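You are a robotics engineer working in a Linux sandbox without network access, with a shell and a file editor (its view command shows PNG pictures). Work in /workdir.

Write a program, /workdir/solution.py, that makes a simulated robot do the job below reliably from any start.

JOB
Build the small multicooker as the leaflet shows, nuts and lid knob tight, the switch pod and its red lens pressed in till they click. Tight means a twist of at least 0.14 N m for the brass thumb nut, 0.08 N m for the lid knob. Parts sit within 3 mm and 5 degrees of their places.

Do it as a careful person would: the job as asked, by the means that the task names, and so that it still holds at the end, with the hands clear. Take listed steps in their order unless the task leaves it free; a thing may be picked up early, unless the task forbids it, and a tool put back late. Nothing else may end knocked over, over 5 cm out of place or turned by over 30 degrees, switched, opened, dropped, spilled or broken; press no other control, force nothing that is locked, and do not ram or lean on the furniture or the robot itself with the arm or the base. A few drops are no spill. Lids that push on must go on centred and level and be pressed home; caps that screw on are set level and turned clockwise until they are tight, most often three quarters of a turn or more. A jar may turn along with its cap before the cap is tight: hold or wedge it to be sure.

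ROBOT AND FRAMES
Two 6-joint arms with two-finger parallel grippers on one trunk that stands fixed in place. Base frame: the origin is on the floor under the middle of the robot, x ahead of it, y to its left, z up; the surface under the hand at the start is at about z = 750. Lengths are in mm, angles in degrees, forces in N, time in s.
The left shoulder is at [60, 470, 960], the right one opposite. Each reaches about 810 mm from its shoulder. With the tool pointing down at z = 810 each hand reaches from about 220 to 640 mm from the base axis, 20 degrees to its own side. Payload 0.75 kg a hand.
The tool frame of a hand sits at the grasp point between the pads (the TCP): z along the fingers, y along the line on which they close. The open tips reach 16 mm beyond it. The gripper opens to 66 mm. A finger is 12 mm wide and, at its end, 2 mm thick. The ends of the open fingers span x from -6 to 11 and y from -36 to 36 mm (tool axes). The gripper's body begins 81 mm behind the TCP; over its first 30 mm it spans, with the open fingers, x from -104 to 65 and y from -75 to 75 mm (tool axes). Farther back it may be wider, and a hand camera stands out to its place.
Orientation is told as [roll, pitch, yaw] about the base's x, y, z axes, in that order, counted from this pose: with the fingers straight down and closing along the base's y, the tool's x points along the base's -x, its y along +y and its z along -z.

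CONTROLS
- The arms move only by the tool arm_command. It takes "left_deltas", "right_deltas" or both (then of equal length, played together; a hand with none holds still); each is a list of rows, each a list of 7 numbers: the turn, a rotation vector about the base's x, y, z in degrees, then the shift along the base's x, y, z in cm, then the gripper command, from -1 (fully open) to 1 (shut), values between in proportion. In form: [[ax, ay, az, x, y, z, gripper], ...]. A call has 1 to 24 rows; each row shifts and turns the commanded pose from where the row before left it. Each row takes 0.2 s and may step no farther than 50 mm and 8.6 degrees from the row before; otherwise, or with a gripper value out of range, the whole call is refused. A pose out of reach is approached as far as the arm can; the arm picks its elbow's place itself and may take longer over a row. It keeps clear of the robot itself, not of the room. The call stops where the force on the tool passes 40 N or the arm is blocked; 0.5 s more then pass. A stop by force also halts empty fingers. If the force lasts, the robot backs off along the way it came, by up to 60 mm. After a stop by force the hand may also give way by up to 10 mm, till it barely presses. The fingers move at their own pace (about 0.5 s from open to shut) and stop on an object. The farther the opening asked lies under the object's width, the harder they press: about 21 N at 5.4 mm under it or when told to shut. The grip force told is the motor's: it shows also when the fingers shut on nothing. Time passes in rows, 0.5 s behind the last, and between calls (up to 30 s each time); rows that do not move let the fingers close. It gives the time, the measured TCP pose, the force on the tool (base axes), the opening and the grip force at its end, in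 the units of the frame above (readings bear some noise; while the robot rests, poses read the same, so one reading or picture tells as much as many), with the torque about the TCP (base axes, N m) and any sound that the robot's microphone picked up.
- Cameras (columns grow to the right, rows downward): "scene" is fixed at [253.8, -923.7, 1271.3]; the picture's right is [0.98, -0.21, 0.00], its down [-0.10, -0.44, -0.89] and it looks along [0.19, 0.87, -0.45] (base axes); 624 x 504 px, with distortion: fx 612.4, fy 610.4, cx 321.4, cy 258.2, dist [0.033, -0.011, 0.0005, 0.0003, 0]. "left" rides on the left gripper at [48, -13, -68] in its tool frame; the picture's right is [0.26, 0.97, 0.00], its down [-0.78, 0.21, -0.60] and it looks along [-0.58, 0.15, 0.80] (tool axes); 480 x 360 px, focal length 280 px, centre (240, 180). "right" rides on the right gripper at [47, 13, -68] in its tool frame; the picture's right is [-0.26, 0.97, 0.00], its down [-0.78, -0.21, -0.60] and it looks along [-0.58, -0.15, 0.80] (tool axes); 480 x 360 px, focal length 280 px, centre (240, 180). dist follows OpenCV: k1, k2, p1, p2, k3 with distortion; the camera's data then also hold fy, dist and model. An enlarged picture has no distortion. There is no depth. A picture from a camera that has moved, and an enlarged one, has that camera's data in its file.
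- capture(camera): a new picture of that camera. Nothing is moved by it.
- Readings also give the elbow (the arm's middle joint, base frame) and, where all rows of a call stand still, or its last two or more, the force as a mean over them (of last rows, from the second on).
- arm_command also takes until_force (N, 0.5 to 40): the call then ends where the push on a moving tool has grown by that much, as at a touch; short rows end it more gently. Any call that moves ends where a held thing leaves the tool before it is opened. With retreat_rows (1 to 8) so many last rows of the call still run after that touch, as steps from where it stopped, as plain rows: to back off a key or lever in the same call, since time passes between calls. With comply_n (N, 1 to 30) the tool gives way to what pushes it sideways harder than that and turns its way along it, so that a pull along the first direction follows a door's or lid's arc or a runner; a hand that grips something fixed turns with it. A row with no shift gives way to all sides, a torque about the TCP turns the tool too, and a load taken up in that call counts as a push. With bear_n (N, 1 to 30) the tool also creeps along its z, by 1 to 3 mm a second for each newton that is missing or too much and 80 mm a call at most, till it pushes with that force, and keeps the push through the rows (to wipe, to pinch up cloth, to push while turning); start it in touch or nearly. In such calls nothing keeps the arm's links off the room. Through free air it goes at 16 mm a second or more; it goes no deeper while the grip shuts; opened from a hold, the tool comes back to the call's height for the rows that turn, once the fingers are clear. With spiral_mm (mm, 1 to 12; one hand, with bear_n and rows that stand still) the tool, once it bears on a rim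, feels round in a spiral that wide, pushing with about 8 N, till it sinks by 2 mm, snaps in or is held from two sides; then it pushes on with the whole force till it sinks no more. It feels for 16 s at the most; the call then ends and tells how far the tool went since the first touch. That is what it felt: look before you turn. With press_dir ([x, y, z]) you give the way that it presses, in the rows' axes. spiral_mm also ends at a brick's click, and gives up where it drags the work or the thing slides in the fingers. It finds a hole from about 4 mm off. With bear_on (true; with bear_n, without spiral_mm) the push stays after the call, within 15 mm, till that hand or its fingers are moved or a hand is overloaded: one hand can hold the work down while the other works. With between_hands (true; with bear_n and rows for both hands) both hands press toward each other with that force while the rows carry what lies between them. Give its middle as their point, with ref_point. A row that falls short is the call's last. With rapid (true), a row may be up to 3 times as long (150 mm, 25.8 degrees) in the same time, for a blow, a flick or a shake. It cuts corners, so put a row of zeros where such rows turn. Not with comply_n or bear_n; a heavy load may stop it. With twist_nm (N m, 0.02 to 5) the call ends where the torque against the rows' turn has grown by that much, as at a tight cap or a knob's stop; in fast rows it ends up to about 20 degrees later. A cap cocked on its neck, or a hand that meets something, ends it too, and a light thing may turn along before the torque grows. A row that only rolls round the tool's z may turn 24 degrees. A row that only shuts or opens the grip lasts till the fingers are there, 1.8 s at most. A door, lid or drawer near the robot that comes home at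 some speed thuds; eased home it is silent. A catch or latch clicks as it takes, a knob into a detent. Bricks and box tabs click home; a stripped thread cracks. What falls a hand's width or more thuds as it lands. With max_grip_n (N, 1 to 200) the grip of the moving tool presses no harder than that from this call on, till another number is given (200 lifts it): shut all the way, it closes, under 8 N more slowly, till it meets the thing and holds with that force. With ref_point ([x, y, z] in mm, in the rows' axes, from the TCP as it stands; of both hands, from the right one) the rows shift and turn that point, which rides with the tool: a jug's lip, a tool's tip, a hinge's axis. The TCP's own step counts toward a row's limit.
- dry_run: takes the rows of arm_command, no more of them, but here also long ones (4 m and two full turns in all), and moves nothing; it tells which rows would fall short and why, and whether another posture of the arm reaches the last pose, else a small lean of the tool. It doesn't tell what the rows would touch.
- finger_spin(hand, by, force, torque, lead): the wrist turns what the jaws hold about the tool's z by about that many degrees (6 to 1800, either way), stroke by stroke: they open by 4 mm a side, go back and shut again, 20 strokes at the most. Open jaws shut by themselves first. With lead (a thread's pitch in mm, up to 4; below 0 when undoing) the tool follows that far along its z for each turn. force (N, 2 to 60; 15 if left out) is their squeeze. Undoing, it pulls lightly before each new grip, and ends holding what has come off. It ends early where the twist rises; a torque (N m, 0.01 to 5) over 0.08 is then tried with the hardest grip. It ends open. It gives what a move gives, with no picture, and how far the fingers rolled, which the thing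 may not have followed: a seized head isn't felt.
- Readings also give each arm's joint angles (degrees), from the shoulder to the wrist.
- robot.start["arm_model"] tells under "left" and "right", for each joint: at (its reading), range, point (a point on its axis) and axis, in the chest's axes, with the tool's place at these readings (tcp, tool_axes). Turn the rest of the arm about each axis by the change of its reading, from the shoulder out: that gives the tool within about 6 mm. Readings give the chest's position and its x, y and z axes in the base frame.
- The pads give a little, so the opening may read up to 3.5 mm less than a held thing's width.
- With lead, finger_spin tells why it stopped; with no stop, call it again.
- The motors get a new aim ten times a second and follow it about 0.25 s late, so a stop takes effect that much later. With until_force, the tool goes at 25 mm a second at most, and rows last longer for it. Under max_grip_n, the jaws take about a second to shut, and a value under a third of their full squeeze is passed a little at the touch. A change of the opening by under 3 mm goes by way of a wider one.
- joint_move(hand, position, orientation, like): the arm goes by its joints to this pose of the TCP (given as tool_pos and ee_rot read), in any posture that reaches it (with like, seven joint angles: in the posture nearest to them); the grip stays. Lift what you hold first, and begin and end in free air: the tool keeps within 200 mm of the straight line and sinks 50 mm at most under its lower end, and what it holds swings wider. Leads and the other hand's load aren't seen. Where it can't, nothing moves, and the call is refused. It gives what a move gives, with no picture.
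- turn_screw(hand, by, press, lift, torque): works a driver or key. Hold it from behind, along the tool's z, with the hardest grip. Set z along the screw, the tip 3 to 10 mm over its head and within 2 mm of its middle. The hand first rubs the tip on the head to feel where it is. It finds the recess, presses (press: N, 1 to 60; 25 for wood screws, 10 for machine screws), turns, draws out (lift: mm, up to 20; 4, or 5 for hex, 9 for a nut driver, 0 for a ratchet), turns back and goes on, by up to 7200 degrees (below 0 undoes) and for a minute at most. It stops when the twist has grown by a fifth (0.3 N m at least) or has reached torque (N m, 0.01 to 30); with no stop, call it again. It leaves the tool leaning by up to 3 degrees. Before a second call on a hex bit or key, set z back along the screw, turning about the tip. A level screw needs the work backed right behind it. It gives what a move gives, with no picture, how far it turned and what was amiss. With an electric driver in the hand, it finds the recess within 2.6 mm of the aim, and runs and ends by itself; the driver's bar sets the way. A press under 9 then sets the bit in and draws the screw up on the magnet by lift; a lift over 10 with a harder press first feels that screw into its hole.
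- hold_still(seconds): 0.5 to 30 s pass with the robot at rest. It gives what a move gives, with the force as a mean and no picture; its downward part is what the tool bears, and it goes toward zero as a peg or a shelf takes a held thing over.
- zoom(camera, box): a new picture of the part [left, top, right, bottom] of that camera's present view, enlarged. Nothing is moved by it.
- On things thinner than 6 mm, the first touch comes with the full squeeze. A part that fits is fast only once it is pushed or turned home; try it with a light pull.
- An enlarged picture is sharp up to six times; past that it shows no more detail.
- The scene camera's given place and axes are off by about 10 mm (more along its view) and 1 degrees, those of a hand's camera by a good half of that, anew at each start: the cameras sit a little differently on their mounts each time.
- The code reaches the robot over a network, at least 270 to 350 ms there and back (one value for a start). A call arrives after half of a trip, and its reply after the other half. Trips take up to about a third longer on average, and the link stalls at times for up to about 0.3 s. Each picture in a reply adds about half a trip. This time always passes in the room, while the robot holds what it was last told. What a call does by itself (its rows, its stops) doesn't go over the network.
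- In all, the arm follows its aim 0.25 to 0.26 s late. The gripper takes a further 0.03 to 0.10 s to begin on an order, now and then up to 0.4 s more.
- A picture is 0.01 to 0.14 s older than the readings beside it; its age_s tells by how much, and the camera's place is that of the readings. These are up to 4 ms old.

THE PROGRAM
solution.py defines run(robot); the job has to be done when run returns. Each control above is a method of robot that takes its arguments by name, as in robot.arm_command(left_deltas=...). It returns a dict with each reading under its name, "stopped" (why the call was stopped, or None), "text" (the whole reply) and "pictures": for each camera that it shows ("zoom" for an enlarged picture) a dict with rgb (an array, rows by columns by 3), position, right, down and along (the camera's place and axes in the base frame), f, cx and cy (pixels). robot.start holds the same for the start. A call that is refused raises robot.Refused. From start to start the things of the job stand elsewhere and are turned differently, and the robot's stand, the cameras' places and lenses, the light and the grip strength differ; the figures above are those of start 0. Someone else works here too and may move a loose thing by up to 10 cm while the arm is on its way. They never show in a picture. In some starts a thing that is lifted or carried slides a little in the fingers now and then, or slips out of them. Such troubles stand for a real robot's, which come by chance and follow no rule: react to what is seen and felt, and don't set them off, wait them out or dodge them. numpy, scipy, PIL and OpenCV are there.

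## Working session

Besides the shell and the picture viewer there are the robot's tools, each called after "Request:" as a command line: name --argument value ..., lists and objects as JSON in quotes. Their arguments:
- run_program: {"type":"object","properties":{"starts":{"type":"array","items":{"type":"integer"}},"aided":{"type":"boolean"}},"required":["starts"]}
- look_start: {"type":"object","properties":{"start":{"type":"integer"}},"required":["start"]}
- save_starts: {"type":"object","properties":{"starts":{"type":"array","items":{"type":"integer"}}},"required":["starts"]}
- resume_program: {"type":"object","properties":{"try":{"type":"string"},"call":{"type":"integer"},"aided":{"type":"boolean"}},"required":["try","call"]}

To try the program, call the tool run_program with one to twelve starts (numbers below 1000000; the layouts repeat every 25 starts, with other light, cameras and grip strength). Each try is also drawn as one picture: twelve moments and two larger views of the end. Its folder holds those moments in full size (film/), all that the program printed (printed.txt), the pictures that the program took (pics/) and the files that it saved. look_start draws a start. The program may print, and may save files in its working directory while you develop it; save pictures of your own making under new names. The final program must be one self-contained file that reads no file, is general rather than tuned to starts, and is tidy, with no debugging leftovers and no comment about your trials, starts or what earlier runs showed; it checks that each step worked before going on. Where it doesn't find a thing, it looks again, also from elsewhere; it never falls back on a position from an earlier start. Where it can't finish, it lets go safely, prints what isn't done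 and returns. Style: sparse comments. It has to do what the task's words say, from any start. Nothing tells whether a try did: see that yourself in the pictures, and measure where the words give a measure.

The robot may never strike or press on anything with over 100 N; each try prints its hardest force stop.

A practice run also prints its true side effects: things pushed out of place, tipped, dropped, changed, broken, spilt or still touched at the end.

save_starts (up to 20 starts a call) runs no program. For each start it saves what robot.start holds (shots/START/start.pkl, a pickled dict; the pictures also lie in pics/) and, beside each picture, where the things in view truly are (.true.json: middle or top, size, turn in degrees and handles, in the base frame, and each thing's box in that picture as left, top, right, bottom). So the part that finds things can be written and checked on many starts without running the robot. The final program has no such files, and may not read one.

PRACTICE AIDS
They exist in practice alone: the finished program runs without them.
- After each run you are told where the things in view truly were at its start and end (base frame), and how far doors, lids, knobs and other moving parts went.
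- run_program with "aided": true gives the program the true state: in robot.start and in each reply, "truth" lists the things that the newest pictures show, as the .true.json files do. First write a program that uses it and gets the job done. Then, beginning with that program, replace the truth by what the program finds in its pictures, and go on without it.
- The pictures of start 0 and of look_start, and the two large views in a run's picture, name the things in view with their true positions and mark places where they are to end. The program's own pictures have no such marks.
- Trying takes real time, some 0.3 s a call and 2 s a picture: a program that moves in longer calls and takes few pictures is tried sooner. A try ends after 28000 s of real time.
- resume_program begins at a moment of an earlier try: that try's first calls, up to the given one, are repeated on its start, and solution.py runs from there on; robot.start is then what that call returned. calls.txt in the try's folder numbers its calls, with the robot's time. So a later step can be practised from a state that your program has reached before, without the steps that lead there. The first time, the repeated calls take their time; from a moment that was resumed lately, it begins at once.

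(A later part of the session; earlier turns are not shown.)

```bash
cd /workdir && cat src/i_skills.py src/f_parts.py
```

```text
# ---------------------------------------------------------------- looking, taking and setting down

# For the left camera: its place, the heading of its sight and its angle from the vertical.
SURVEY = [(290, 420, 1050, 5, 22), (290, 220, 1060, 0, 22), (300, 30, 1040, -10, 28), (500, 150, 1050, 60, 22),
          (560, 480, 1050, -70, 15), (620, 230, 1040, -140, 8), (600, 480, 1050, 130, 8)]
SURVEY_PAIRS = [(0, 2), (1, 1), (2, 0), (3, 4), (5, 6), (4, 3), (6, 5)]


def parking(hand):
    return pose([340, -hand.chain.side * 530, 1010], tool_axes(0))


def demand(condition, complaint):
    if not condition:
        raise Setback(complaint)


class Worker:
    """Moves one arm at a time, finds the parts, takes them and sets them down."""

    def __init__(self, robot):
        self.rig = Rig(robot)
        self.hands, self.world, self.white = self.rig.hands, None, {}

    # ---- moving

    def travel(self, hand, goal):
        for mover, T in [(other, parking(other)) for other in self.hands if other is not hand] + [(hand, goal)]:
            if mover is hand or norm(gap(mover.tool, T)) > 25:
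                mover.drift = np.eye(4)
                stopped = self.rig.follow({mover: route(self.world, mover, T, 30.0 if mover.held else 45.0)})
                demand(not stopped, stopped)

    def line(self, hand, goal, step=12.0, **options):
        stopped = self.rig.line(hand, goal, step, **options)
        demand(not stopped, stopped)

    def settle(self, hand, goal, step, tolerance):
        """Brings the finger tips to where they are at the goal; returns what is left, in the tool's axes."""
        for tries in range(6):
            left = (apply(goal, TIP) - apply(hand.tool, TIP)) @ goal[:3, :3]
            near = np.abs(left * [1, 0.7, 0.9]).max() < tolerance and (tries or norm(gap(hand.tool, goal)[:3]) < 2)
            if near or tries == 5 or (tries > 1 and left[2] > 4):
                return left
            self.line(hand, goal, step)

    # ---- looking

    def view_of(self, hand, picture, camera):
        view, tool = View(picture, camera, self.white[hand]), camera @ inv(self.rig.cal.mount(hand.name))
        if hand.held:
            view.hiders = [(FINGER, tool @ np.diag([1, side, 1, 1]) @ pose(EY * (hand.opening + 1) / 2)) for side in (1, -1)]
        else:
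            for corners in finger_corners(hand.opening, 2.0):
                view.cover(apply(tool, corners))
        return view

    def look(self, hand):
        picture = self.rig.shoot(hand)
        self.rig.locate(hand, picture, learn=hand.held is None)
        return self.view_of(hand, picture, hand.camera)

    def look_closely(self, hand, point, radius):
        """An enlarged view of what lies within the radius of the point."""
        lens = self.rig.robot.start["pictures"][hand.name]
        local, frame = apply(inv(hand.camera), point), np.array(lens["rgb"].shape[1::-1]) / 2
        half = frame * np.clip(radius * lens["f"] / local[2] / frame[1], 1 / 6, 1)
        middle = np.clip(local[:2] / local[2] * lens["f"] + [lens["cx"], lens["cy"]], half, 2 * frame - half)
        picture = self.rig.shoot(hand, np.r_[middle - half, middle + half] if half[0] < frame[0] else None)
        return self.view_of(hand, picture, hand.camera)

    def look_at(self, point, distance, avoid=()):
        """Goes to look at the point; returns the hand and its line of sight."""
        hand, T, sight = vantage(self.world, [hand for hand in self.hands if hand.held is None], point, distance, avoid)
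        hand.width = FULL_OPEN
        self.travel(hand, T)
        return hand, sight

    def survey(self):
        """Calibrates both arms on the mat's grid and finds the mat and all parts."""
        rig, cal, shots = self.rig, self.rig.cal, []
        for lower in (0, 35):
            for pair in SURVEY_PAIRS:
                ways = {}
                for hand, (x, y, z, towards, slant) in zip(self.hands, (SURVEY[k] for k in pair)):
                    side = -hand.chain.side
                    camera = pose([x, side * y, z - lower], rot(2, side * towards) @ rot(1, 180 - slant) @ rot(2, 90))
                    ways[hand] = hand.track(camera @ inv(cal.mount(hand.name)))
                rig.follow(ways)
                shots += [(hand, hand.q, rig.shoot(hand)) for hand in self.hands]
            if min(cal.begin([(hand.name, q, picture) for hand, q, picture in shots]).values()) > 2:
                break
        else:
            raise Setback("the mat's grid does not show")
        rig.follow({hand: hand.track(parking(hand)) for hand in self.hands})
        for hand in self.hands:
            pictures = [picture for h, _, picture in shots if h is hand]
            self.white[hand] = np.median(np.log(4.0 + np.vstack([p["rgb"][mat_pixels(np.float32(p["rgb"]))] for p in pictures])), 0)
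            mount, T = cal.mount(hand.name), np.eye(4)
            fingers = View(dict(pictures[0], rgb=np.uint8(np.median([p["rgb"] for p in pictures], 0))), mount)
            for reach in (6, 3, 1.5):
                fit = refine(OPEN_FINGERS, [fingers], T, np.eye(4), about(spread_of(0.3, 3), T, mount[:3, 3]), reach=reach)
                T = fit.T
            if fit.share > 0.8:
                cal.pin(hand.name, TIP - apply(T, TIP))
        views = []
        for hand, q, picture in shots:
            camera = cal.locate(hand.name, q, picture, False)
            views.append(self.view_of(hand, picture, cal.camera(hand.name, q)[0] if camera is None else camera))
        self.world = World(find_mat(views, cal.x[30:]))
        self.find(self.world.things, views)
        self.world.fence_leaflet()

    def find(self, things, views, near=None):
        """Finds these parts in the views, and takes more where too little shows; first about `near`, if given."""
        world, spots, probed = self.world, self.world.spots(25.0).reshape(-1, 3) + 8 * EZ, []
        for thing in things:
            thing.T = None
        unseen, area, fresh, hunches = np.ones(len(spots), bool), (None, 0.0), list(views), []
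        for _ in range(30):
            for thing in [thing for thing in things if thing.T is None and fresh]:
                stand = thing.kind.name == "paddle" and area[0] is None
                merit, T = detect(world, thing, views, *((world.origin + STAND, 30.0) if stand else area))
                if merit > (0.32 if thing.shape.radius > 30 or area[1] == 25 else 0.45):
                    thing.T = T
                elif merit > 0.15:
                    hunches.append((merit, thing, apply(T, thing.kind.middle)))
            missing = [thing for thing in things if thing.T is None]
            if not missing:
                return
            for view in fresh:
                unseen &= ~(view.shows(spots, world.solids()) & (norm(spots - view.camera[:3, 3]) < 1.5 * view.f))
            hunches = sorted((h for h in hunches if h[1].T is None and all(norm(h[2] - p) > 15 for p in probed)), key=lambda h: -h[0])
            wanted = unseen * (1 + 30 * (norm(spots - near) < 130) if near is not None else 1)
            worth = (norm(spots[:, None] - spots) < 110) @ wanted * unseen
            close = hunches and (hunches[0][0] > 0.3 or worth.max() < 8)
            if not close and not unseen.any():
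                break
            point = hunches[0][2] if close else near if near is not None and not views else spots[worth.argmax()]
            unseen &= norm(spots - point) > 40
            probed.append(point)
            try:
                hand, _ = self.look_at(point, max(190, 3 * hunches[0][1].shape.radius) if close else 290)
            except Setback:
                fresh = []
                continue
            fresh = [self.look(hand)] + ([self.look_closely(hand, point, hunches[0][1].shape.radius + 25)] if close else [])
            views, area = views + fresh, (point, 25 if close else 220)
        raise Setback("the %s cannot be found" % missing[0].kind.name)

    def confirm(self, thing, hand):
        """Measures the part under the hand anew; tells whether it still is where it was thought to be."""
        before, shape, others = thing.T, thing.shape, self.world.solids([thing])
        views = [self.look(hand)]
        if shape.radius > 60:
            spread = about(spread_of([0.6, 0.6, 1.5], [2.5, 2.5, 1]), before, apply(hand.tool, TIP))
            fit = snap(shape, views, before, spread, others, 4.0)
            found = fit.share > 0.42
        else:
            views.append(self.look_closely(hand, thing.middle, shape.radius + 12))
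            merit, fit = search(self.world, thing.kind, views, np.r_[thing.middle[:2], self.world.floor(thing.middle)], others, before)
            found = merit > 0.33
        if not found:
            thing.lose(thing.middle)
            self.find([thing], views[:1], thing.last)
            return False
        thing.T = thing.kind.matched(fit.T, before)
        return norm(gap(before, thing.T) / [8, 8, 8, 8, 8, 4]) < 1

    def size_up(self, hand, views, others):
        """Measures how the part sits in the hand."""
        shape, tool, pivot = hand.held.shape, hand.tool, apply(hand.tool, TIP - 3 * EZ)
        before = tool @ hand.taken

        def fitted(T, loose):
            spread = about(spread_of(np.array([1.2, 1.7, 1.2]) * loose, np.array([1.0, 0.4, 1.0]) * loose, tool[:3, :3]), T, pivot)
            return snap(shape, views, T, spread, others, 1.5 + shape.radius / 30)

        fit = fitted(before, 1)
        if fit.share < 0.6:
            offsets = np.array(list(itertools.product(np.arange(-9, 10, 1.5), [0], np.arange(-4.5, 13, 1.5)))) @ tool[:3, :3].T
            Ts = [nudged(before, np.r_[tool[:3, :3] @ [a, b, 0], 0, 0, 0], pivot)
                  for a in ((-6, -3, 0, 3, 6) if shape.radius > 60 else (0,)) for b in range(-30, 31, 5)]
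            scores = np.array([evidence(shape, views, T, offsets, 1.0) for T in Ts])
            slid = max((fitted(shifted(Ts[k], offsets[scores[k].argmax()]), 1.5) for k in np.argsort(-scores.max(1))[:3]),
                       key=lambda f: f.share)
            if slid.share > fit.share + 0.08:
                fit, hand.taken = slid, inv(tool) @ slid.T
        demand(fit.share > 0.33, "the %s does not show in the hand" % hand.held.kind.name)
        hand.hold = inv(tool) @ fit.T
        return fit

    # ---- handling

    def pick(self, thing, move):
        """Takes the part, unless it has moved; tells whether it did."""
        hand, grip = move.hand, move.grip
        hand.width = grip.opening
        self.travel(hand, hover(thing.T @ grip.T))
        if not self.confirm(thing, hand):
            return False
        goal = thing.T @ grip.T
        self.settle(hand, hover(goal, 0.3), 20.0, 2.5)
        left = self.settle(hand, goal, 8.0, 1.0)
        demand(norm(left) < 3, "the fingers do not get round the %s" % thing.kind.name)
        self.rig.set_fingers(hand, 0)
        hand.grip = grip
        demand(hand.gripping and hand.opening < grip.width + 3, "the fingers missed the %s" % thing.kind.name)
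        hand.held = thing
        hand.hold = hand.taken = shifted(inv(grip.T), left * [1, 0, 1])
        return True

    def release(self, hand):
        hand.held.T = hand.tool @ hand.hold
        self.rig.set_fingers(hand, hand.grip.opening, slack=True)
        hand.held = None
        self.back_off(hand)

    def back_off(self, hand):
        tool = hand.tool
        self.line(hand, hover(tool, 0.25), 6.0, rest=0, touching=True)
        self.line(hand, hover(tool), 20.0)

    def lay(self, thing, move):
        """Sets the held part down on the table."""
        hand = move.hand
        self.travel(hand, shifted(move.goal, 14 * EZ) @ inv(hand.hold))
        self.size_up(hand, [self.look_closely(hand, apply(hand.tool @ hand.hold, thing.kind.middle), thing.shape.radius + 12)],
                     self.world.solids([thing]))
        goal = thing.kind.matched(move.goal, hand.tool @ hand.hold)
        self.line(hand, shifted(goal, 6 * EZ) @ inv(hand.hold), 8.0, rest=0)
        self.line(hand, shifted(goal, -1.2 * EZ) @ inv(hand.hold), 3.0, touching=True)
        self.release(hand)
        thing.T = goal


# ---------------------------------------------------------------- the parts
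# Each shape stands on z = 0 as it does in the cooker; the pod's side is toward -x.

POSTS = [rot(2, a)[:2, 0] * 66.0 for a in (0, 120, 240)]


def mirrored(points):
    return [(x, side * y, z) for x, y, z in points for side in (1, -1)]


BASE = Shape(
    Turned(GREEN, [(77.0, 3.9), (86.0, 3.9, 1), (86.0, 19.9, 1), (78.8, 19.9), (78.8, 25.9), (77.0, 25.9)]),
    Turned(STEEL, [(0, 0), (60, 0), (60, 3.9), (77.0, 3.9), (77.0, 20.0), (15.5, 20.0), (15.5, 25.0), (13.6, 25.0), (13.6, 20.0), (0, 20.0)]),
    *[Turned(STEEL, [(0, 20.0), (3, 20.0), (3, 45.8), (1.8, 47.0), (0, 47.0)], at) for at in POSTS],
    *walls(GREEN, (-125.6, -90.4), (-28.6, 28.6), (11.1, 21.1), 1.9),
    box(GREEN, (-128.2, -80), (-31.2, 31.2), (4.7, 11.1)),
    Block(GREEN, mirrored([(x, y, z) for x in (-86.5, -78.9) for y, z in ((14.8, 18.9), (14.8, 22.9), (12.0, 27.0))])))
SPACER = Shape(Turned(PALE, [(4.6, 0), (7.95, 0), (7.95, 14), (4.6, 14), (3.6, 13), (3.6, 1)]))
SPRING = Shape(Turned(STEEL, [(9.7, 0), (11.9, 0), (11.9, 15.8), (9.7, 15.8)]))
PLATE = Shape(
    Turned(STEEL, [(19.3, 0), (50.0, 0, 2), (50.0, 14.0, 1), (19.3, 14.0, 0.8)]),
    *[Turned(STEEL, [(3.8, 0), (9.2, 0), (9.2, 5.0), (3.8, 5.0)], at) for at in POSTS],
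    *[box(STEEL, (46, 61), (-7.7, 7.7), (0, 4.9), turn) for turn in (0, 120, 240)])
NUT = Shape(Turned(BRASS, [(4.3, 0), (9.1, 0), (9.85, 2.5), (9.85, 15.5), (9.1, 18), (4.3, 18), (3.3, 17.4), (3.3, 0.6)]))
THERMOSTAT = Shape(Turned(BRASS, [(0, 12.0), (16.0, 12.0), (16.0, 23.0, 1), (0, 23.0)]),
                   Turned(DARK, [(0, 0), (6.3, 0), (7.8, 1.5), (7.8, 12.0), (0, 12.0)]))
SHELL = Shape(
    Turned(PALE, [(81.4, 0), (85.0, 0), (85.0, 80.0), (81.4, 80.0)]),
    Turned(GREEN, [(74.6, 77.8), (81.5, 77.8), (81.5, 80.0), (85.25, 80.0), (85.25, 88), (74.6, 88)]),
    *walls(GREEN, (-21.8, 21.8), (86.0, 117.6), (30.8, 46.0), 2), box(GREEN, (-21.8, 21.8), (83, 117.9), (28.0, 30.8)),
    *walls(GREEN, (-31.7, 31.7), (-113.6, -90.1), (30.8, 46.0), 2), box(GREEN, (-31.7, 31.7), (-113.9, -83), (28.0, 30.8)))
POD = Shape(box(PALE, (-13.85, 13.85), (-24.9, 24.9), (0, 39.4)),
            Turned(PALE, [(8.4, 39.4), (10.05, 39.4), (10.05, 45.9), (8.4, 45.9)]),
            box(GREEN, (-20.7, -13.85), (-11.9, 11.9), (17.2, 22.8)))
LENS = Shape(Turned(RED, [(0, 0), (6.95, 0, 0.7), (6.95, 14.0), (6.45, 16.7), (4.95, 18.95), (2.7, 20.45), (0, 21)]))
POT = Shape(Turned(DARK, [(0, 0), (34.0, 0), (43.0, 4), (50.2, 11), (56.8, 23), (64.5, 39), (69.9, 57), (71.4, 76.3), (68.4, 76.3),
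                          (66.9, 57), (61.6, 40), (54, 24), (47.6, 13), (41, 6.6), (33, 3), (0, 3)]))
LID = Shape(Turned(STEEL, [(0, 0), (66.9, 0), (66.9, 7.0), (75.1, 7.0), (75.1, 9.0), (45.2, 18.0), (11.0, 21.2),
                           (11.0, 33.1), (3, 33.1), (3, 40), (2, 41), (0, 41)]))
KNOB = Shape(Turned(GREEN, [(3.3, 0), (11.0, 0), (11.0, 13.0), (16.7, 13.0), (16.7, 19.5), (15.05, 25), (0, 25), (0, 10), (3.3, 10)]))
CUP = Shape(*walls(STEEL, (-18, 18), (-12, 12), (2, 36), 2.0), box(STEEL, (-18, 18), (-12, 12), (0, 2)))
HOLDER = Shape(*walls(PINK, (-28, 28), (-8, 8), (2, 46), 2.0), box(PINK, (-28, 28), (-8, 8), (0, 2)))
PADDLE = Shape(*[Block(PALE, mirrored([(s * x, half, z) for s in (1, -1) for x, z in outline]), False) for half, outline in (
    (2.8, [(17, 0), (23.0, 8), (22.85, 46.2), (9.2, 67.9)]), (3.75, [(7.6, 65), (9.85, 126), (9.4, 130), (7.0, 132.9), (3.5, 134.4)]))])

# The mat and what is fixed on it, about the place where the base is laid out.
MAT_LOW, MAT_HIGH = np.array([-175.5, -441.0]), np.array([183.5, 441.0])
MAT = Shape(box(BLUE, *zip(MAT_LOW, MAT_HIGH), (-12, 0)))
STAND = np.array([149.0, 0, 0])
FIXTURES = Shape(
    Turned(WOOD, [(10.0, 0), (15.0, 0), (15.0, 14.0), (10.0, 14.0)], (-73.0, 172.0)),
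    *[Turned(WOOD, [(0, 0), (2.5, 0), (2.5, 12.0), (0, 12.0)], (-135.0, y)) for y in (142.0, 190.0, 238.0)],
    *walls(WOOD, (141.0, 159.0), (-28.0, 28.0), (0, 25.0), 4.0))


# ---------------------------------------------------------------- the hand, in the tool's frame

TIP = np.array([2.7, 0, 16.0])
BLADE = np.array([(-2.3, 0, 16), (7.7, 0, 16), (-2.3, 1.5, 16), (7.7, 1.5, 16), (17.2, 22, -30), (-18, 22, -30),
                  (22.3, 6.7, -55), (-26.5, 6.7, -55), (22.3, 27, -55), (-26.5, 27, -55)])
KNUCKLE = np.array([(x, y, z) for x, z in ((16, -33), (30, -42), (33, -58), (0, -58)) for y in (5, 28)], float)


def finger_corners(opening, grown=0.0, pieces=(BLADE, KNUCKLE)):
    return [(p + grown * np.sign(p - p[:4].mean(0) + EZ) + EY * opening / 2) * [1, side, 1]
            for p in pieces for side in (1, -1)]


OPEN_FINGERS = Shape(*[Block(DARK, corners, False) for corners in finger_corners(FULL_OPEN, pieces=[BLADE])])
FINGER = Shape(*[Block(DARK, corners) for corners in finger_corners(0, 1.2)[::2]])


def finger_balls():
    balls = []
    for z in (15, 12, 8, 3, -4, -13, -25, -38, -52, -66):
        back = 16 - z
        radius = min(0.8 + 0.17 * back, 11)
        low, high = -2.3 - 0.34 * min(back, 70) + radius, 7.7 + 0.21 * back + 8 * (z < -30) - radius
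        balls += [(x, s * (0.095 * back + radius), z, radius + 0.06 * back) for x in np.linspace(low, high, 3) for s in (1, -1)]
    return np.array(balls)


FINGER_BALLS = finger_balls()
BODY_BALLS = np.array(
    [(-2, y, -88, 30) for y in range(-56, 57, 28)] + [(51, y, -79, 19) for y in (-13, 13)]
    + [(30, 0, -88, 24), (-5, 0, -120, 40), (-3, 0, -160, 38), (0, 0, -200, 40)]
    + [(x, y, z, 22) for x, z in ((-98, -111), (-77, -121), (-52, -124)) for y in (-11, 11)], float)


def hand_balls(opening):
    """Balls (x, y, z, radius) that cover the hand with some room to spare."""
    return np.r_[FINGER_BALLS + np.sign(FINGER_BALLS) * [0, opening / 2, 0, 0], BODY_BALLS]


# ---------------------------------------------------------------- how parts rest and are held

SPARE = 9.0


class Grip:
    """The tool's pose in a part's frame, the width between the fingers there and what speaks against it."""

    def __init__(self, T, width, cost=0.0):
        self.T, self.width, self.cost = T, width, cost
        self.opening = min(width + SPARE, FULL_OPEN)


LEANS = np.r_[np.arange(-90, 90.1, 7.5), 41, 49, 56]


def pinches(point, width, yaws=(0,), leans=LEANS, beyond=3.0, cost=0.0, frame=np.eye(3)):
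    """Grips whose finger tips reach `beyond` the point."""
    return [Grip(pose(point - R @ (TIP - beyond * EZ), R), width, cost)
            for yaw in yaws for lean in leans for R in [frame @ tool_axes(yaw, lean)]]


def rim_pinches(radius, z, width, beyond, slope=0.0, around=360):
    """Grips across a rim, their tips sloping inward by `slope`."""
    return [grip for a in range(0, around, 15) for grip in pinches(
        rot(2, a) @ [radius, 0, z], width, (90, 270), np.arange(-45, 61, 7.5), beyond, frame=rot(2, a) @ rot(1, slope))]


def screw_pinch(z, width):
    """The upright grip that has the part on the wrist's axis and the finger tips at this height."""
    return [Grip(pose([0, 0, z + TIP[2]], tool_axes(0)), width)]


def end_pinches(height):
    return pinches(EZ * height / 2, height, leans=(0,), cost=2.0, frame=rot(0, 90))


class Kind:
    """A sort of part: its shape, the poses in which it looks alike, the ways it can rest and be held."""

    def __init__(self, name, shape, turns, grips, rests=(), reversible=False):
        self.name, self.shape, self.turns, self.reversible = name, shape, turns, reversible
        self.round, self.middle = turns == 24, EZ * shape.centre
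        self.alike = pose((0, 0, 0), rot(2, np.arange(turns) * 360 / turns))
        if reversible:
            self.alike = np.r_[self.alike, self.alike @ pose(2 * self.middle, rot(0, 180))]
        self.rests, self.sway = [np.eye(3)] + list(rests), 1.5 if name == "paddle" else 0.4
        self.candidates = grips
        self.hull = shape.points[ConvexHull(shape.points).vertices]
        points = shape.points[::len(shape.points) // 200 + 1]
        self.balls = np.c_[points, np.full(len(points), np.clip(shape.radius / 15, 1, 6))]

    def grips(self):
        """Those grips which the open hand can take without touching the part."""
        def free(grip):
            balls = np.vstack([hand_balls(grip.opening) - [0, 0, back, 0] for back in (0, 10, 25)])
            return np.all(self.shape.distance(apply(grip.T, balls[:, :3]), 45) > balls[:, 3])
        return [grip for grip in self.candidates if free(grip)]

    def matched(self, T, like):
        """Of the poses that look the same as T, the one turned most like `like`."""
        Ts = T @ self.alike
        T = Ts[np.einsum("nij,ij->n", Ts[:, :3, :3], like[:3, :3]).argmax()]
        M = T[:3, :3].T @ like[:3, :3]
        return T @ pose(R=rot(2, self.round * np.degrees(np.arctan2(M[1, 0] - M[0, 1], M[0, 0] + M[1, 1]))))

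    def headings(self, rest, step):
        """The turns about the vertical that make it look different when it rests in this way."""
        if abs(rest[2, 2]) > 0.99:
            return np.zeros(1) if self.round else np.arange(0, 360 / self.turns, step)
        return np.arange(0, 180 if self.reversible else 360, step)


LYING, ON_EDGE, UPENDED = rot(0, 90), rot(1, 90), rot(0, 180)
QUARTERS = (0, 90, 180, 270)
KINDS = {kind.name: kind for kind in (
    Kind("base", BASE, 1, pinches([-108, 0, 15.6], 57.2, (0, 180), np.arange(-30, 46, 7.5), 1.5)),
    Kind("shell", SHELL, 1, rim_pinches(79.9, 82, 10.6, 14, -1.5)),
    Kind("pot", POT, 24, rim_pinches(69.0, 70, 3.0, 4.5, 8.5, 15), [UPENDED]),
    Kind("lid", LID, 24, pinches([0, 0, 26.5], 22) + pinches([0, 0, 28.0], 22, cost=1)),
    Kind("plate", PLATE, 3, rim_pinches(34.6, 9, 30.7, 3.5, around=120)),
    Kind("paddle", PADDLE, 2, [grip for z, high in ((84, 0), (101, 1), (119, 2.5)) for yaws, width, skew in (
        ((0,), 8, 0), ((90,), 18, 0.5), ((79, 101), 19, 3), ((68, 112), 20, 6), ((58, 122), 20, 10))
        for grip in pinches([0, 0, z], width, yaws, beyond=6, cost=high + skew)]
        + pinches([0, 0, 84], 17, (90,), beyond=-0.8, cost=4) + pinches([0, 0, 105], 18, (90,), beyond=-0.8, cost=6), [LYING]),
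    Kind("holder", HOLDER, 2, pinches([0, 0, 38.0], 16, beyond=4) + pinches([0, 0, 36.0], 56, (90,), beyond=4)
         + pinches([0, 0, 25.0], 56, (90,), cost=1), [LYING, ON_EDGE, UPENDED]),
    Kind("pod", POD, 1, pinches([0, 0, 30.0], 50, (0, 180), beyond=5) + pinches([0, 0, 34.0], 28, (90, 270), beyond=5, cost=0.5)
         + pinches([0, 0, 34.0], 33, (70, 110, 250, 290), cost=8) + pinches([0, 0, 34.0], 55, (-18, 18, 162, 198), cost=8),
         [ON_EDGE.T, LYING, LYING.T, ON_EDGE]),
    Kind("cup", CUP, 2, pinches([0, 0, 28.0], 24, beyond=4) + pinches([0, 0, 28.0], 36, (90,), beyond=4)
         + pinches([0, 0, 20.0], 24, cost=1) + pinches([0, 0, 20.0], 36, (90,), cost=1), [LYING, ON_EDGE, UPENDED]),
    Kind("knob", KNOB, 24, screw_pinch(13.5, 33.6) + pinches([0, 0, 18.0], 33.6, leans=np.arange(-180, 180, 7.5)), [UPENDED, LYING, rot(0, 66)]),
    Kind("thermostat", THERMOSTAT, 24, pinches([0, 0, 19.0], 32, beyond=2.5)
         + pinches([0, 0, 17.5], 32, leans=np.arange(-180, 180, 7.5), cost=1), [UPENDED, rot(0, 53), LYING]),
    Kind("nut", NUT, 24, screw_pinch(10.5, 19.6) + pinches([0, 0, 13.0], 19.6) + pinches([0, 0, 9.0], 19.6, cost=1) + end_pinches(18), [LYING], True),
    Kind("lens", LENS, 24, pinches([0, 0, 13.0], 14, beyond=2.5) + pinches([0, 0, 10.0], 14, leans=np.arange(-180, 180, 7.5), cost=1),
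         [LYING]),
    Kind("spring", SPRING, 24, pinches([0, 0, 11.0], 23.6) + pinches([0, 0, 12.5], 23.6, beyond=2, cost=0.5)
         + end_pinches(16), [LYING], True),
    Kind("spacer", SPACER, 24, pinches([0, 0, 8.0], 16, beyond=2.5) + end_pinches(14), [LYING], True))}
COUNTS = {name: 3 if name in ("nut", "spacer") else 1 for name in KINDS}
```

```bash
cd /workdir && cat tools/dbg.py tools/build.py tmp/nonuts.py && nproc && free -m
```

```text
import pickle as _pk, time as _tm, base64 as _b64, traceback as _tb
class Quit(BaseException): pass
def quit_(): raise Quit()
LOG=[]; NOW=[0]; CALL=[0]; STOP=99; RESUME=None
np.set_printoptions(suppress=True,precision=1,linewidth=200)
_out=open('trace.txt','w')
def say(*a): print('%4d'%CALL[0],*a,file=_out,flush=True)
_print=print
def print(*a,**k):
    _print(*a,**k)
    if 'file' not in k: say('##',*a)
class Counting:
    def __init__(s,r): s._r=r; s.start=r.start; s.Refused=r.Refused
    def __getattr__(s,n):
        def f(**k):
            CALL[0]+=1; r=getattr(s._r,n)(**k); s.last=r; NOW[0]=r.get('time_s',NOW[0])
            if r.get('stopped'): say('STOPPED',n,r['stopped'])
            snd=[l for l in r['text'].split('\n') if any(w in l.lower() for w in ('sound','heard','click','thud','crack'))]
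            if snd: say('SOUND',repr(r.get('heard')))
            return r
        return f
def state(job):
    W=job.world
    return dict(call=CALL[0],x=job.rig.cal.x,P=job.rig.cal.P,hands=[((h.aim,h.lessons),h.drift,h.width,job.white[h],W.things.index(h.held) if h.held else None,h.hold,(h.grip.T,h.grip.width) if h.grip else None) for h in job.hands],origin=W.origin,things=[(t.T,t.built) for t in W.things],leaflet=W.leaflet.corners if W.leaflet else None,site=job.site,kept=job.kept,done=job.done,lens={n:{k:(v if k!='rgb' else v.shape) for k,v in p.items()} for n,p in job.rig.robot.start['pictures'].items()},model=job.rig.robot.start['arm_model'])
def restore(job,S):
    job.rig.cal.x,job.rig.cal.P=S['x'],S['P']; W=job.world=World(S['origin']); W.leaflet=Block(PALE,S['leaflet']) if S['leaflet'] is not None else None
    for t,(T,b) in zip(W.things,S['things']): t.T,t.built,t.loose=T,b,b and t.kind.name in ('pot','lid','knob')
    for h,(aim,drift,width,white,held,hold,grip) in zip(job.hands,S['hands']):
        (h.aim,h.lessons),h.drift,h.width,job.white[h],h.hold=aim,drift,width,white,hold; h.taken=hold; h.held=None if held is None else W.things[held]; h.grip=Grip(*grip) if grip else None
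    job.site,job.kept,job.done=S['site'],S['kept'],S['done']; CALL[0]=S['call']
def hook(cls,name,after=None,before=None):
    f=getattr(cls,name)
    def g(self,*a,**k):
        c=before(self,*a,**k) if before else None
        r=f(self,*a,**k)
        if after: after(self,r,c,*a,**k)
        return r
    setattr(cls,name,g)
def save(job,tag):
    _pk.dump(state(job),open('state_%d.pkl'%CALL[0],'wb')); say('=====',tag,'t=%.0f cpu=%.0f wall=%.0f'%(NOW[0],_tm.process_time(),_tm.time()-T0))
def _view(self,v,c,hand,picture,camera):
    v.call=CALL[0]; W=self.world
    LOG.append(dict(call=picture.get('call',CALL[0]),hand=hand.name,camera=camera,f=v.f,middle=v.middle,white=v.white,opening=hand.opening,tool=camera@inv(self.rig.cal.mount(hand.name)),held=W.things.index(hand.held) if hand.held else None,hold=hand.hold,q=hand.q,things=[t.T for t in W.things] if W else None))
hook(Worker,'view_of',_view)
hook(Rig,'shoot',lambda s,r,c,*a,**k:r.update(call=CALL[0]))
hook(Worker,'travel',lambda s,r,c,h,G:say('travel',h.name,G[:3,3].round(),'err',gap(G,h.tool)))
hook(Worker,'settle',lambda s,r,c,h,*a,**k:say('  settle',r,CALL[0]-c),lambda *a,**k:CALL[0])
hook(Worker,'confirm',lambda s,r,c,t,h:say('confirm',t.kind.name,r,gap(c,t.T),'tilt %.0f'%tilt_of(t.T),'drift',gap(inv(h.drift)@h.tool,h.tool)),lambda s,t,h:t.T)
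hook(Worker,'size_up',lambda s,r,c,h,*a:say('  size_up %.2f'%r.share,'len %d'%r.length,gap(inv(h.grip.T),h.hold),'open %.1f'%h.opening))
hook(Worker,'pick',lambda s,r,c,t,m:say('picked',r,'open %.1f of %.1f'%(m.hand.opening,m.grip.width)),lambda s,t,m:say('PICK',t.kind.name,m.hand.name,t.middle.round(),'tilt %.0f'%(180-tilt_of(t.T@m.grip.T)),'->','seat' if m.final else m.goal[:3,3].round(),'tilt %.0f'%(180-tilt_of(m.goal@m.grip.T))))
hook(Worker,'find',lambda s,r,c,ts,*a:say('found',[(t.kind.name,*t.middle.round().astype(int).tolist(),round(tilt_of(t.T))) for t in ts]))
hook(Job,'build',lambda s,r,c,st:say('built',st.name),lambda s,st:(save(s,st.name),s.done<STOP or quit_()))
hook(Job,'place_base',lambda s,r,c:say('site',s.site[:3,3],heading(s.site[:3,0]).round(1),'origin',s.world.origin),lambda s:save(s,'base'))
_demand=demand
import sys as _sys
def _tr(fr,ev,arg):
    if ev=='call' and fr.f_code.co_name=='inspect':
        def loc(fr,ev,arg):
            L=fr.f_locals
            if 'off' in L and L['off'] is not LASTOFF[0]: LASTOFF[0]=L['off']; say('inspect %.2f/%.2f'%(L['seated'].share,L['fit'].share),gap(L['seat'],L['seated'].T)[2:],L['off'])
            return loc
        return loc
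LASTOFF=[None]
_inspect=Job.inspect
def _insp(s,*a):
    _sys.settrace(_tr)
    try: return _inspect(s,*a)
    finally: _sys.settrace(None)
Job.inspect=_insp
hook(Job,'find_cooker',lambda s,r,c,*a:say('  cooker %.2f/%.2f'%(SNAPS[-3].share,SNAPS[-1].share),'len %d'%SNAPS[-1].length,gap(c,SNAPS[-3].T)[2:],gap(c,SNAPS[-1].T)[2:]),lambda s,*a:s.world.all('base')[0].T)
STRICT=99; SETBACKS=[0]
def _strict(s):
    SETBACKS[0]+=1
    if SETBACKS[0]>STRICT: raise Quit()
def _strict2(s):
    e=_sys.exc_info()[1]
    if isinstance(e,Quit): raise e
    if not isinstance(e,Setback): say(_tb.format_exc()[-1200:])
    _strict(s)
hook(Job,'regain',None,_strict2)
hook(Job,'line_up',lambda s,r,c,st,h:say('lined up',gap(r,h.tool@h.hold)))
hook(Job,'wiggle',lambda s,r,c,h,seat,z,rad:say('  wiggle',rad,z,gap(seat,h.tool@h.hold),h.force))
_refine=refine; LAST=[None]
def refine(*a,**k):
    LAST[0]=_refine(*a,**k); return LAST[0]
hook(Job,'find_parent',lambda s,r,c,st,*a:say('  parent %.2f'%SNAPS[-1].share,'len %d'%SNAPS[-1].length,gap(c,r)),lambda s,st,*a:s.world.all(st.parent)[0].T@st.seat)
def _line(s,r,c,h,G,*a,**k):
    if k.get('touching'): say('  touch',gap(G,h.tool),'F',h.force)
hook(Rig,'line',_line)
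JL=[]
def _fb(s,ways,**k): return {h:(h.q,h.aim)+h.rows_for(w) for h,w in ways.items()}
def _fa(s,r,c,ways,**k):
    for h,w in ways.items(): JL.append(dict(call=CALL[0],hand=h.name,q0=c[h][0],aim0=c[h][1],rows=c[h][2],aim=c[h][3],at=c[h][4],way=w,q=h.q,learnt=h.aim,k=k,stopped=r,held=h.held is not None,t=NOW[0]))
hook(Rig,'follow',_fa,_fb)
_detect=detect
def detect(w,t,*a,**k):
    r=_detect(w,t,*a,**k)
    if r[0]<.45: say('  detect',t.kind.name,'%.2f'%r[0],None if r[1] is None else r[1][:3,3].round())
    return r
_search=search
def search(w,kind,views,spot,others,before=None):
    r=_search(w,kind,views,spot,others,before)
    if before is not None and r[1]: say('  search %.2f share %.2f'%(r[0],r[1].share))
    return r
def run(robot):
    global T0; T0=_tm.time()
    robot=Counting(robot)
    if RESUME:
        S=_pk.loads(_b64.b64decode(RESUME)); robot.start=dict(robot.start,arm_model=S['model'],pictures={n:dict(p,rgb=np.zeros(p['rgb'],np.uint8)) for n,p in S['lens'].items()})
    job=Job(robot)
    if RESUME: restore(job,S)
    try: main(job)
    except Setback as e: print('Not done:',e)
    except Quit: pass
    except Exception: print(_tb.format_exc()[-900:])
    finally:
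        _pk.dump(LOG,open('log.pkl','wb')); _pk.dump(JL,open('joints.pkl','wb'))
        if job.world: save(job,'end')
        _print('done',job.done,'calls',CALL[0],'t=%.0f cpu=%.0f wall=%.0f'%(NOW[0],_tm.process_time(),_tm.time()-T0))
def main(job):
    try: job.work()
    except Exception as e: print('Not done:',e); job.regain()
    job.insist(job.withdraw)
hook(Rig,'roll',lambda s,r,c,h,to,pace,**k:(pace<23 or k) and say('  roll %.0f->%.0f tw %.2f'%(c,h.spin,h.twist),'open',h.opening,'F',h.force),lambda s,h,*a,**k:h.spin)
hook(Job,'regrip',lambda s,r,c,w,spin,off:say('regrip %.2f'%LAST[0].share,'h %.1f'%(w.left/360),'z %.1f'%(LAST[0].T[2,3]-c[2,3]),'moved',gap(c,s.seat(w.step))[3:5],'in hand',w.hand.hold[:3,3],w.hand.opening,'t %.0f'%NOW[0]),lambda s,w,*a:s.seat(w.step))
_snap=snap; SNAPS=[]
def snap(*a,**k):
    SNAPS.append(_snap(*a,**k)); return SNAPS[-1]
hook(Job,'off_axis',lambda s,r,c,t:say('  off axis',t.kind.name,r[:2]))
_hunt=hunt
def hunt(*a,**k):
    SNAPS.append(_hunt(*a,**k)); return SNAPS[-1]
import sys,glob,base64
src=''.join(open(f).read() for f in sorted(glob.glob('/workdir/src/*.py')))
for extra in sys.argv[1:]:
    if extra.endswith('.pkl'): src+='\nRESUME=%r\n'%base64.b64encode(open(extra,'rb').read())
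    elif '=' in extra: src+='\n'+extra+'\n'
    else: src+='\n\n'+open(extra).read()
open('/workdir/solution.py','w').write(src)
compile(src,'solution.py','exec'); print(len(src.splitlines()),'lines')
_all=list(STEPS); del STEPS[5:8]
def step_of(name): return next(step for step in _all if step.name == name)
2
               total        used        free      shared  buff/cache   available
Mem:            3987         355        3505          13         346        3631
Swap:              0           0           0
```

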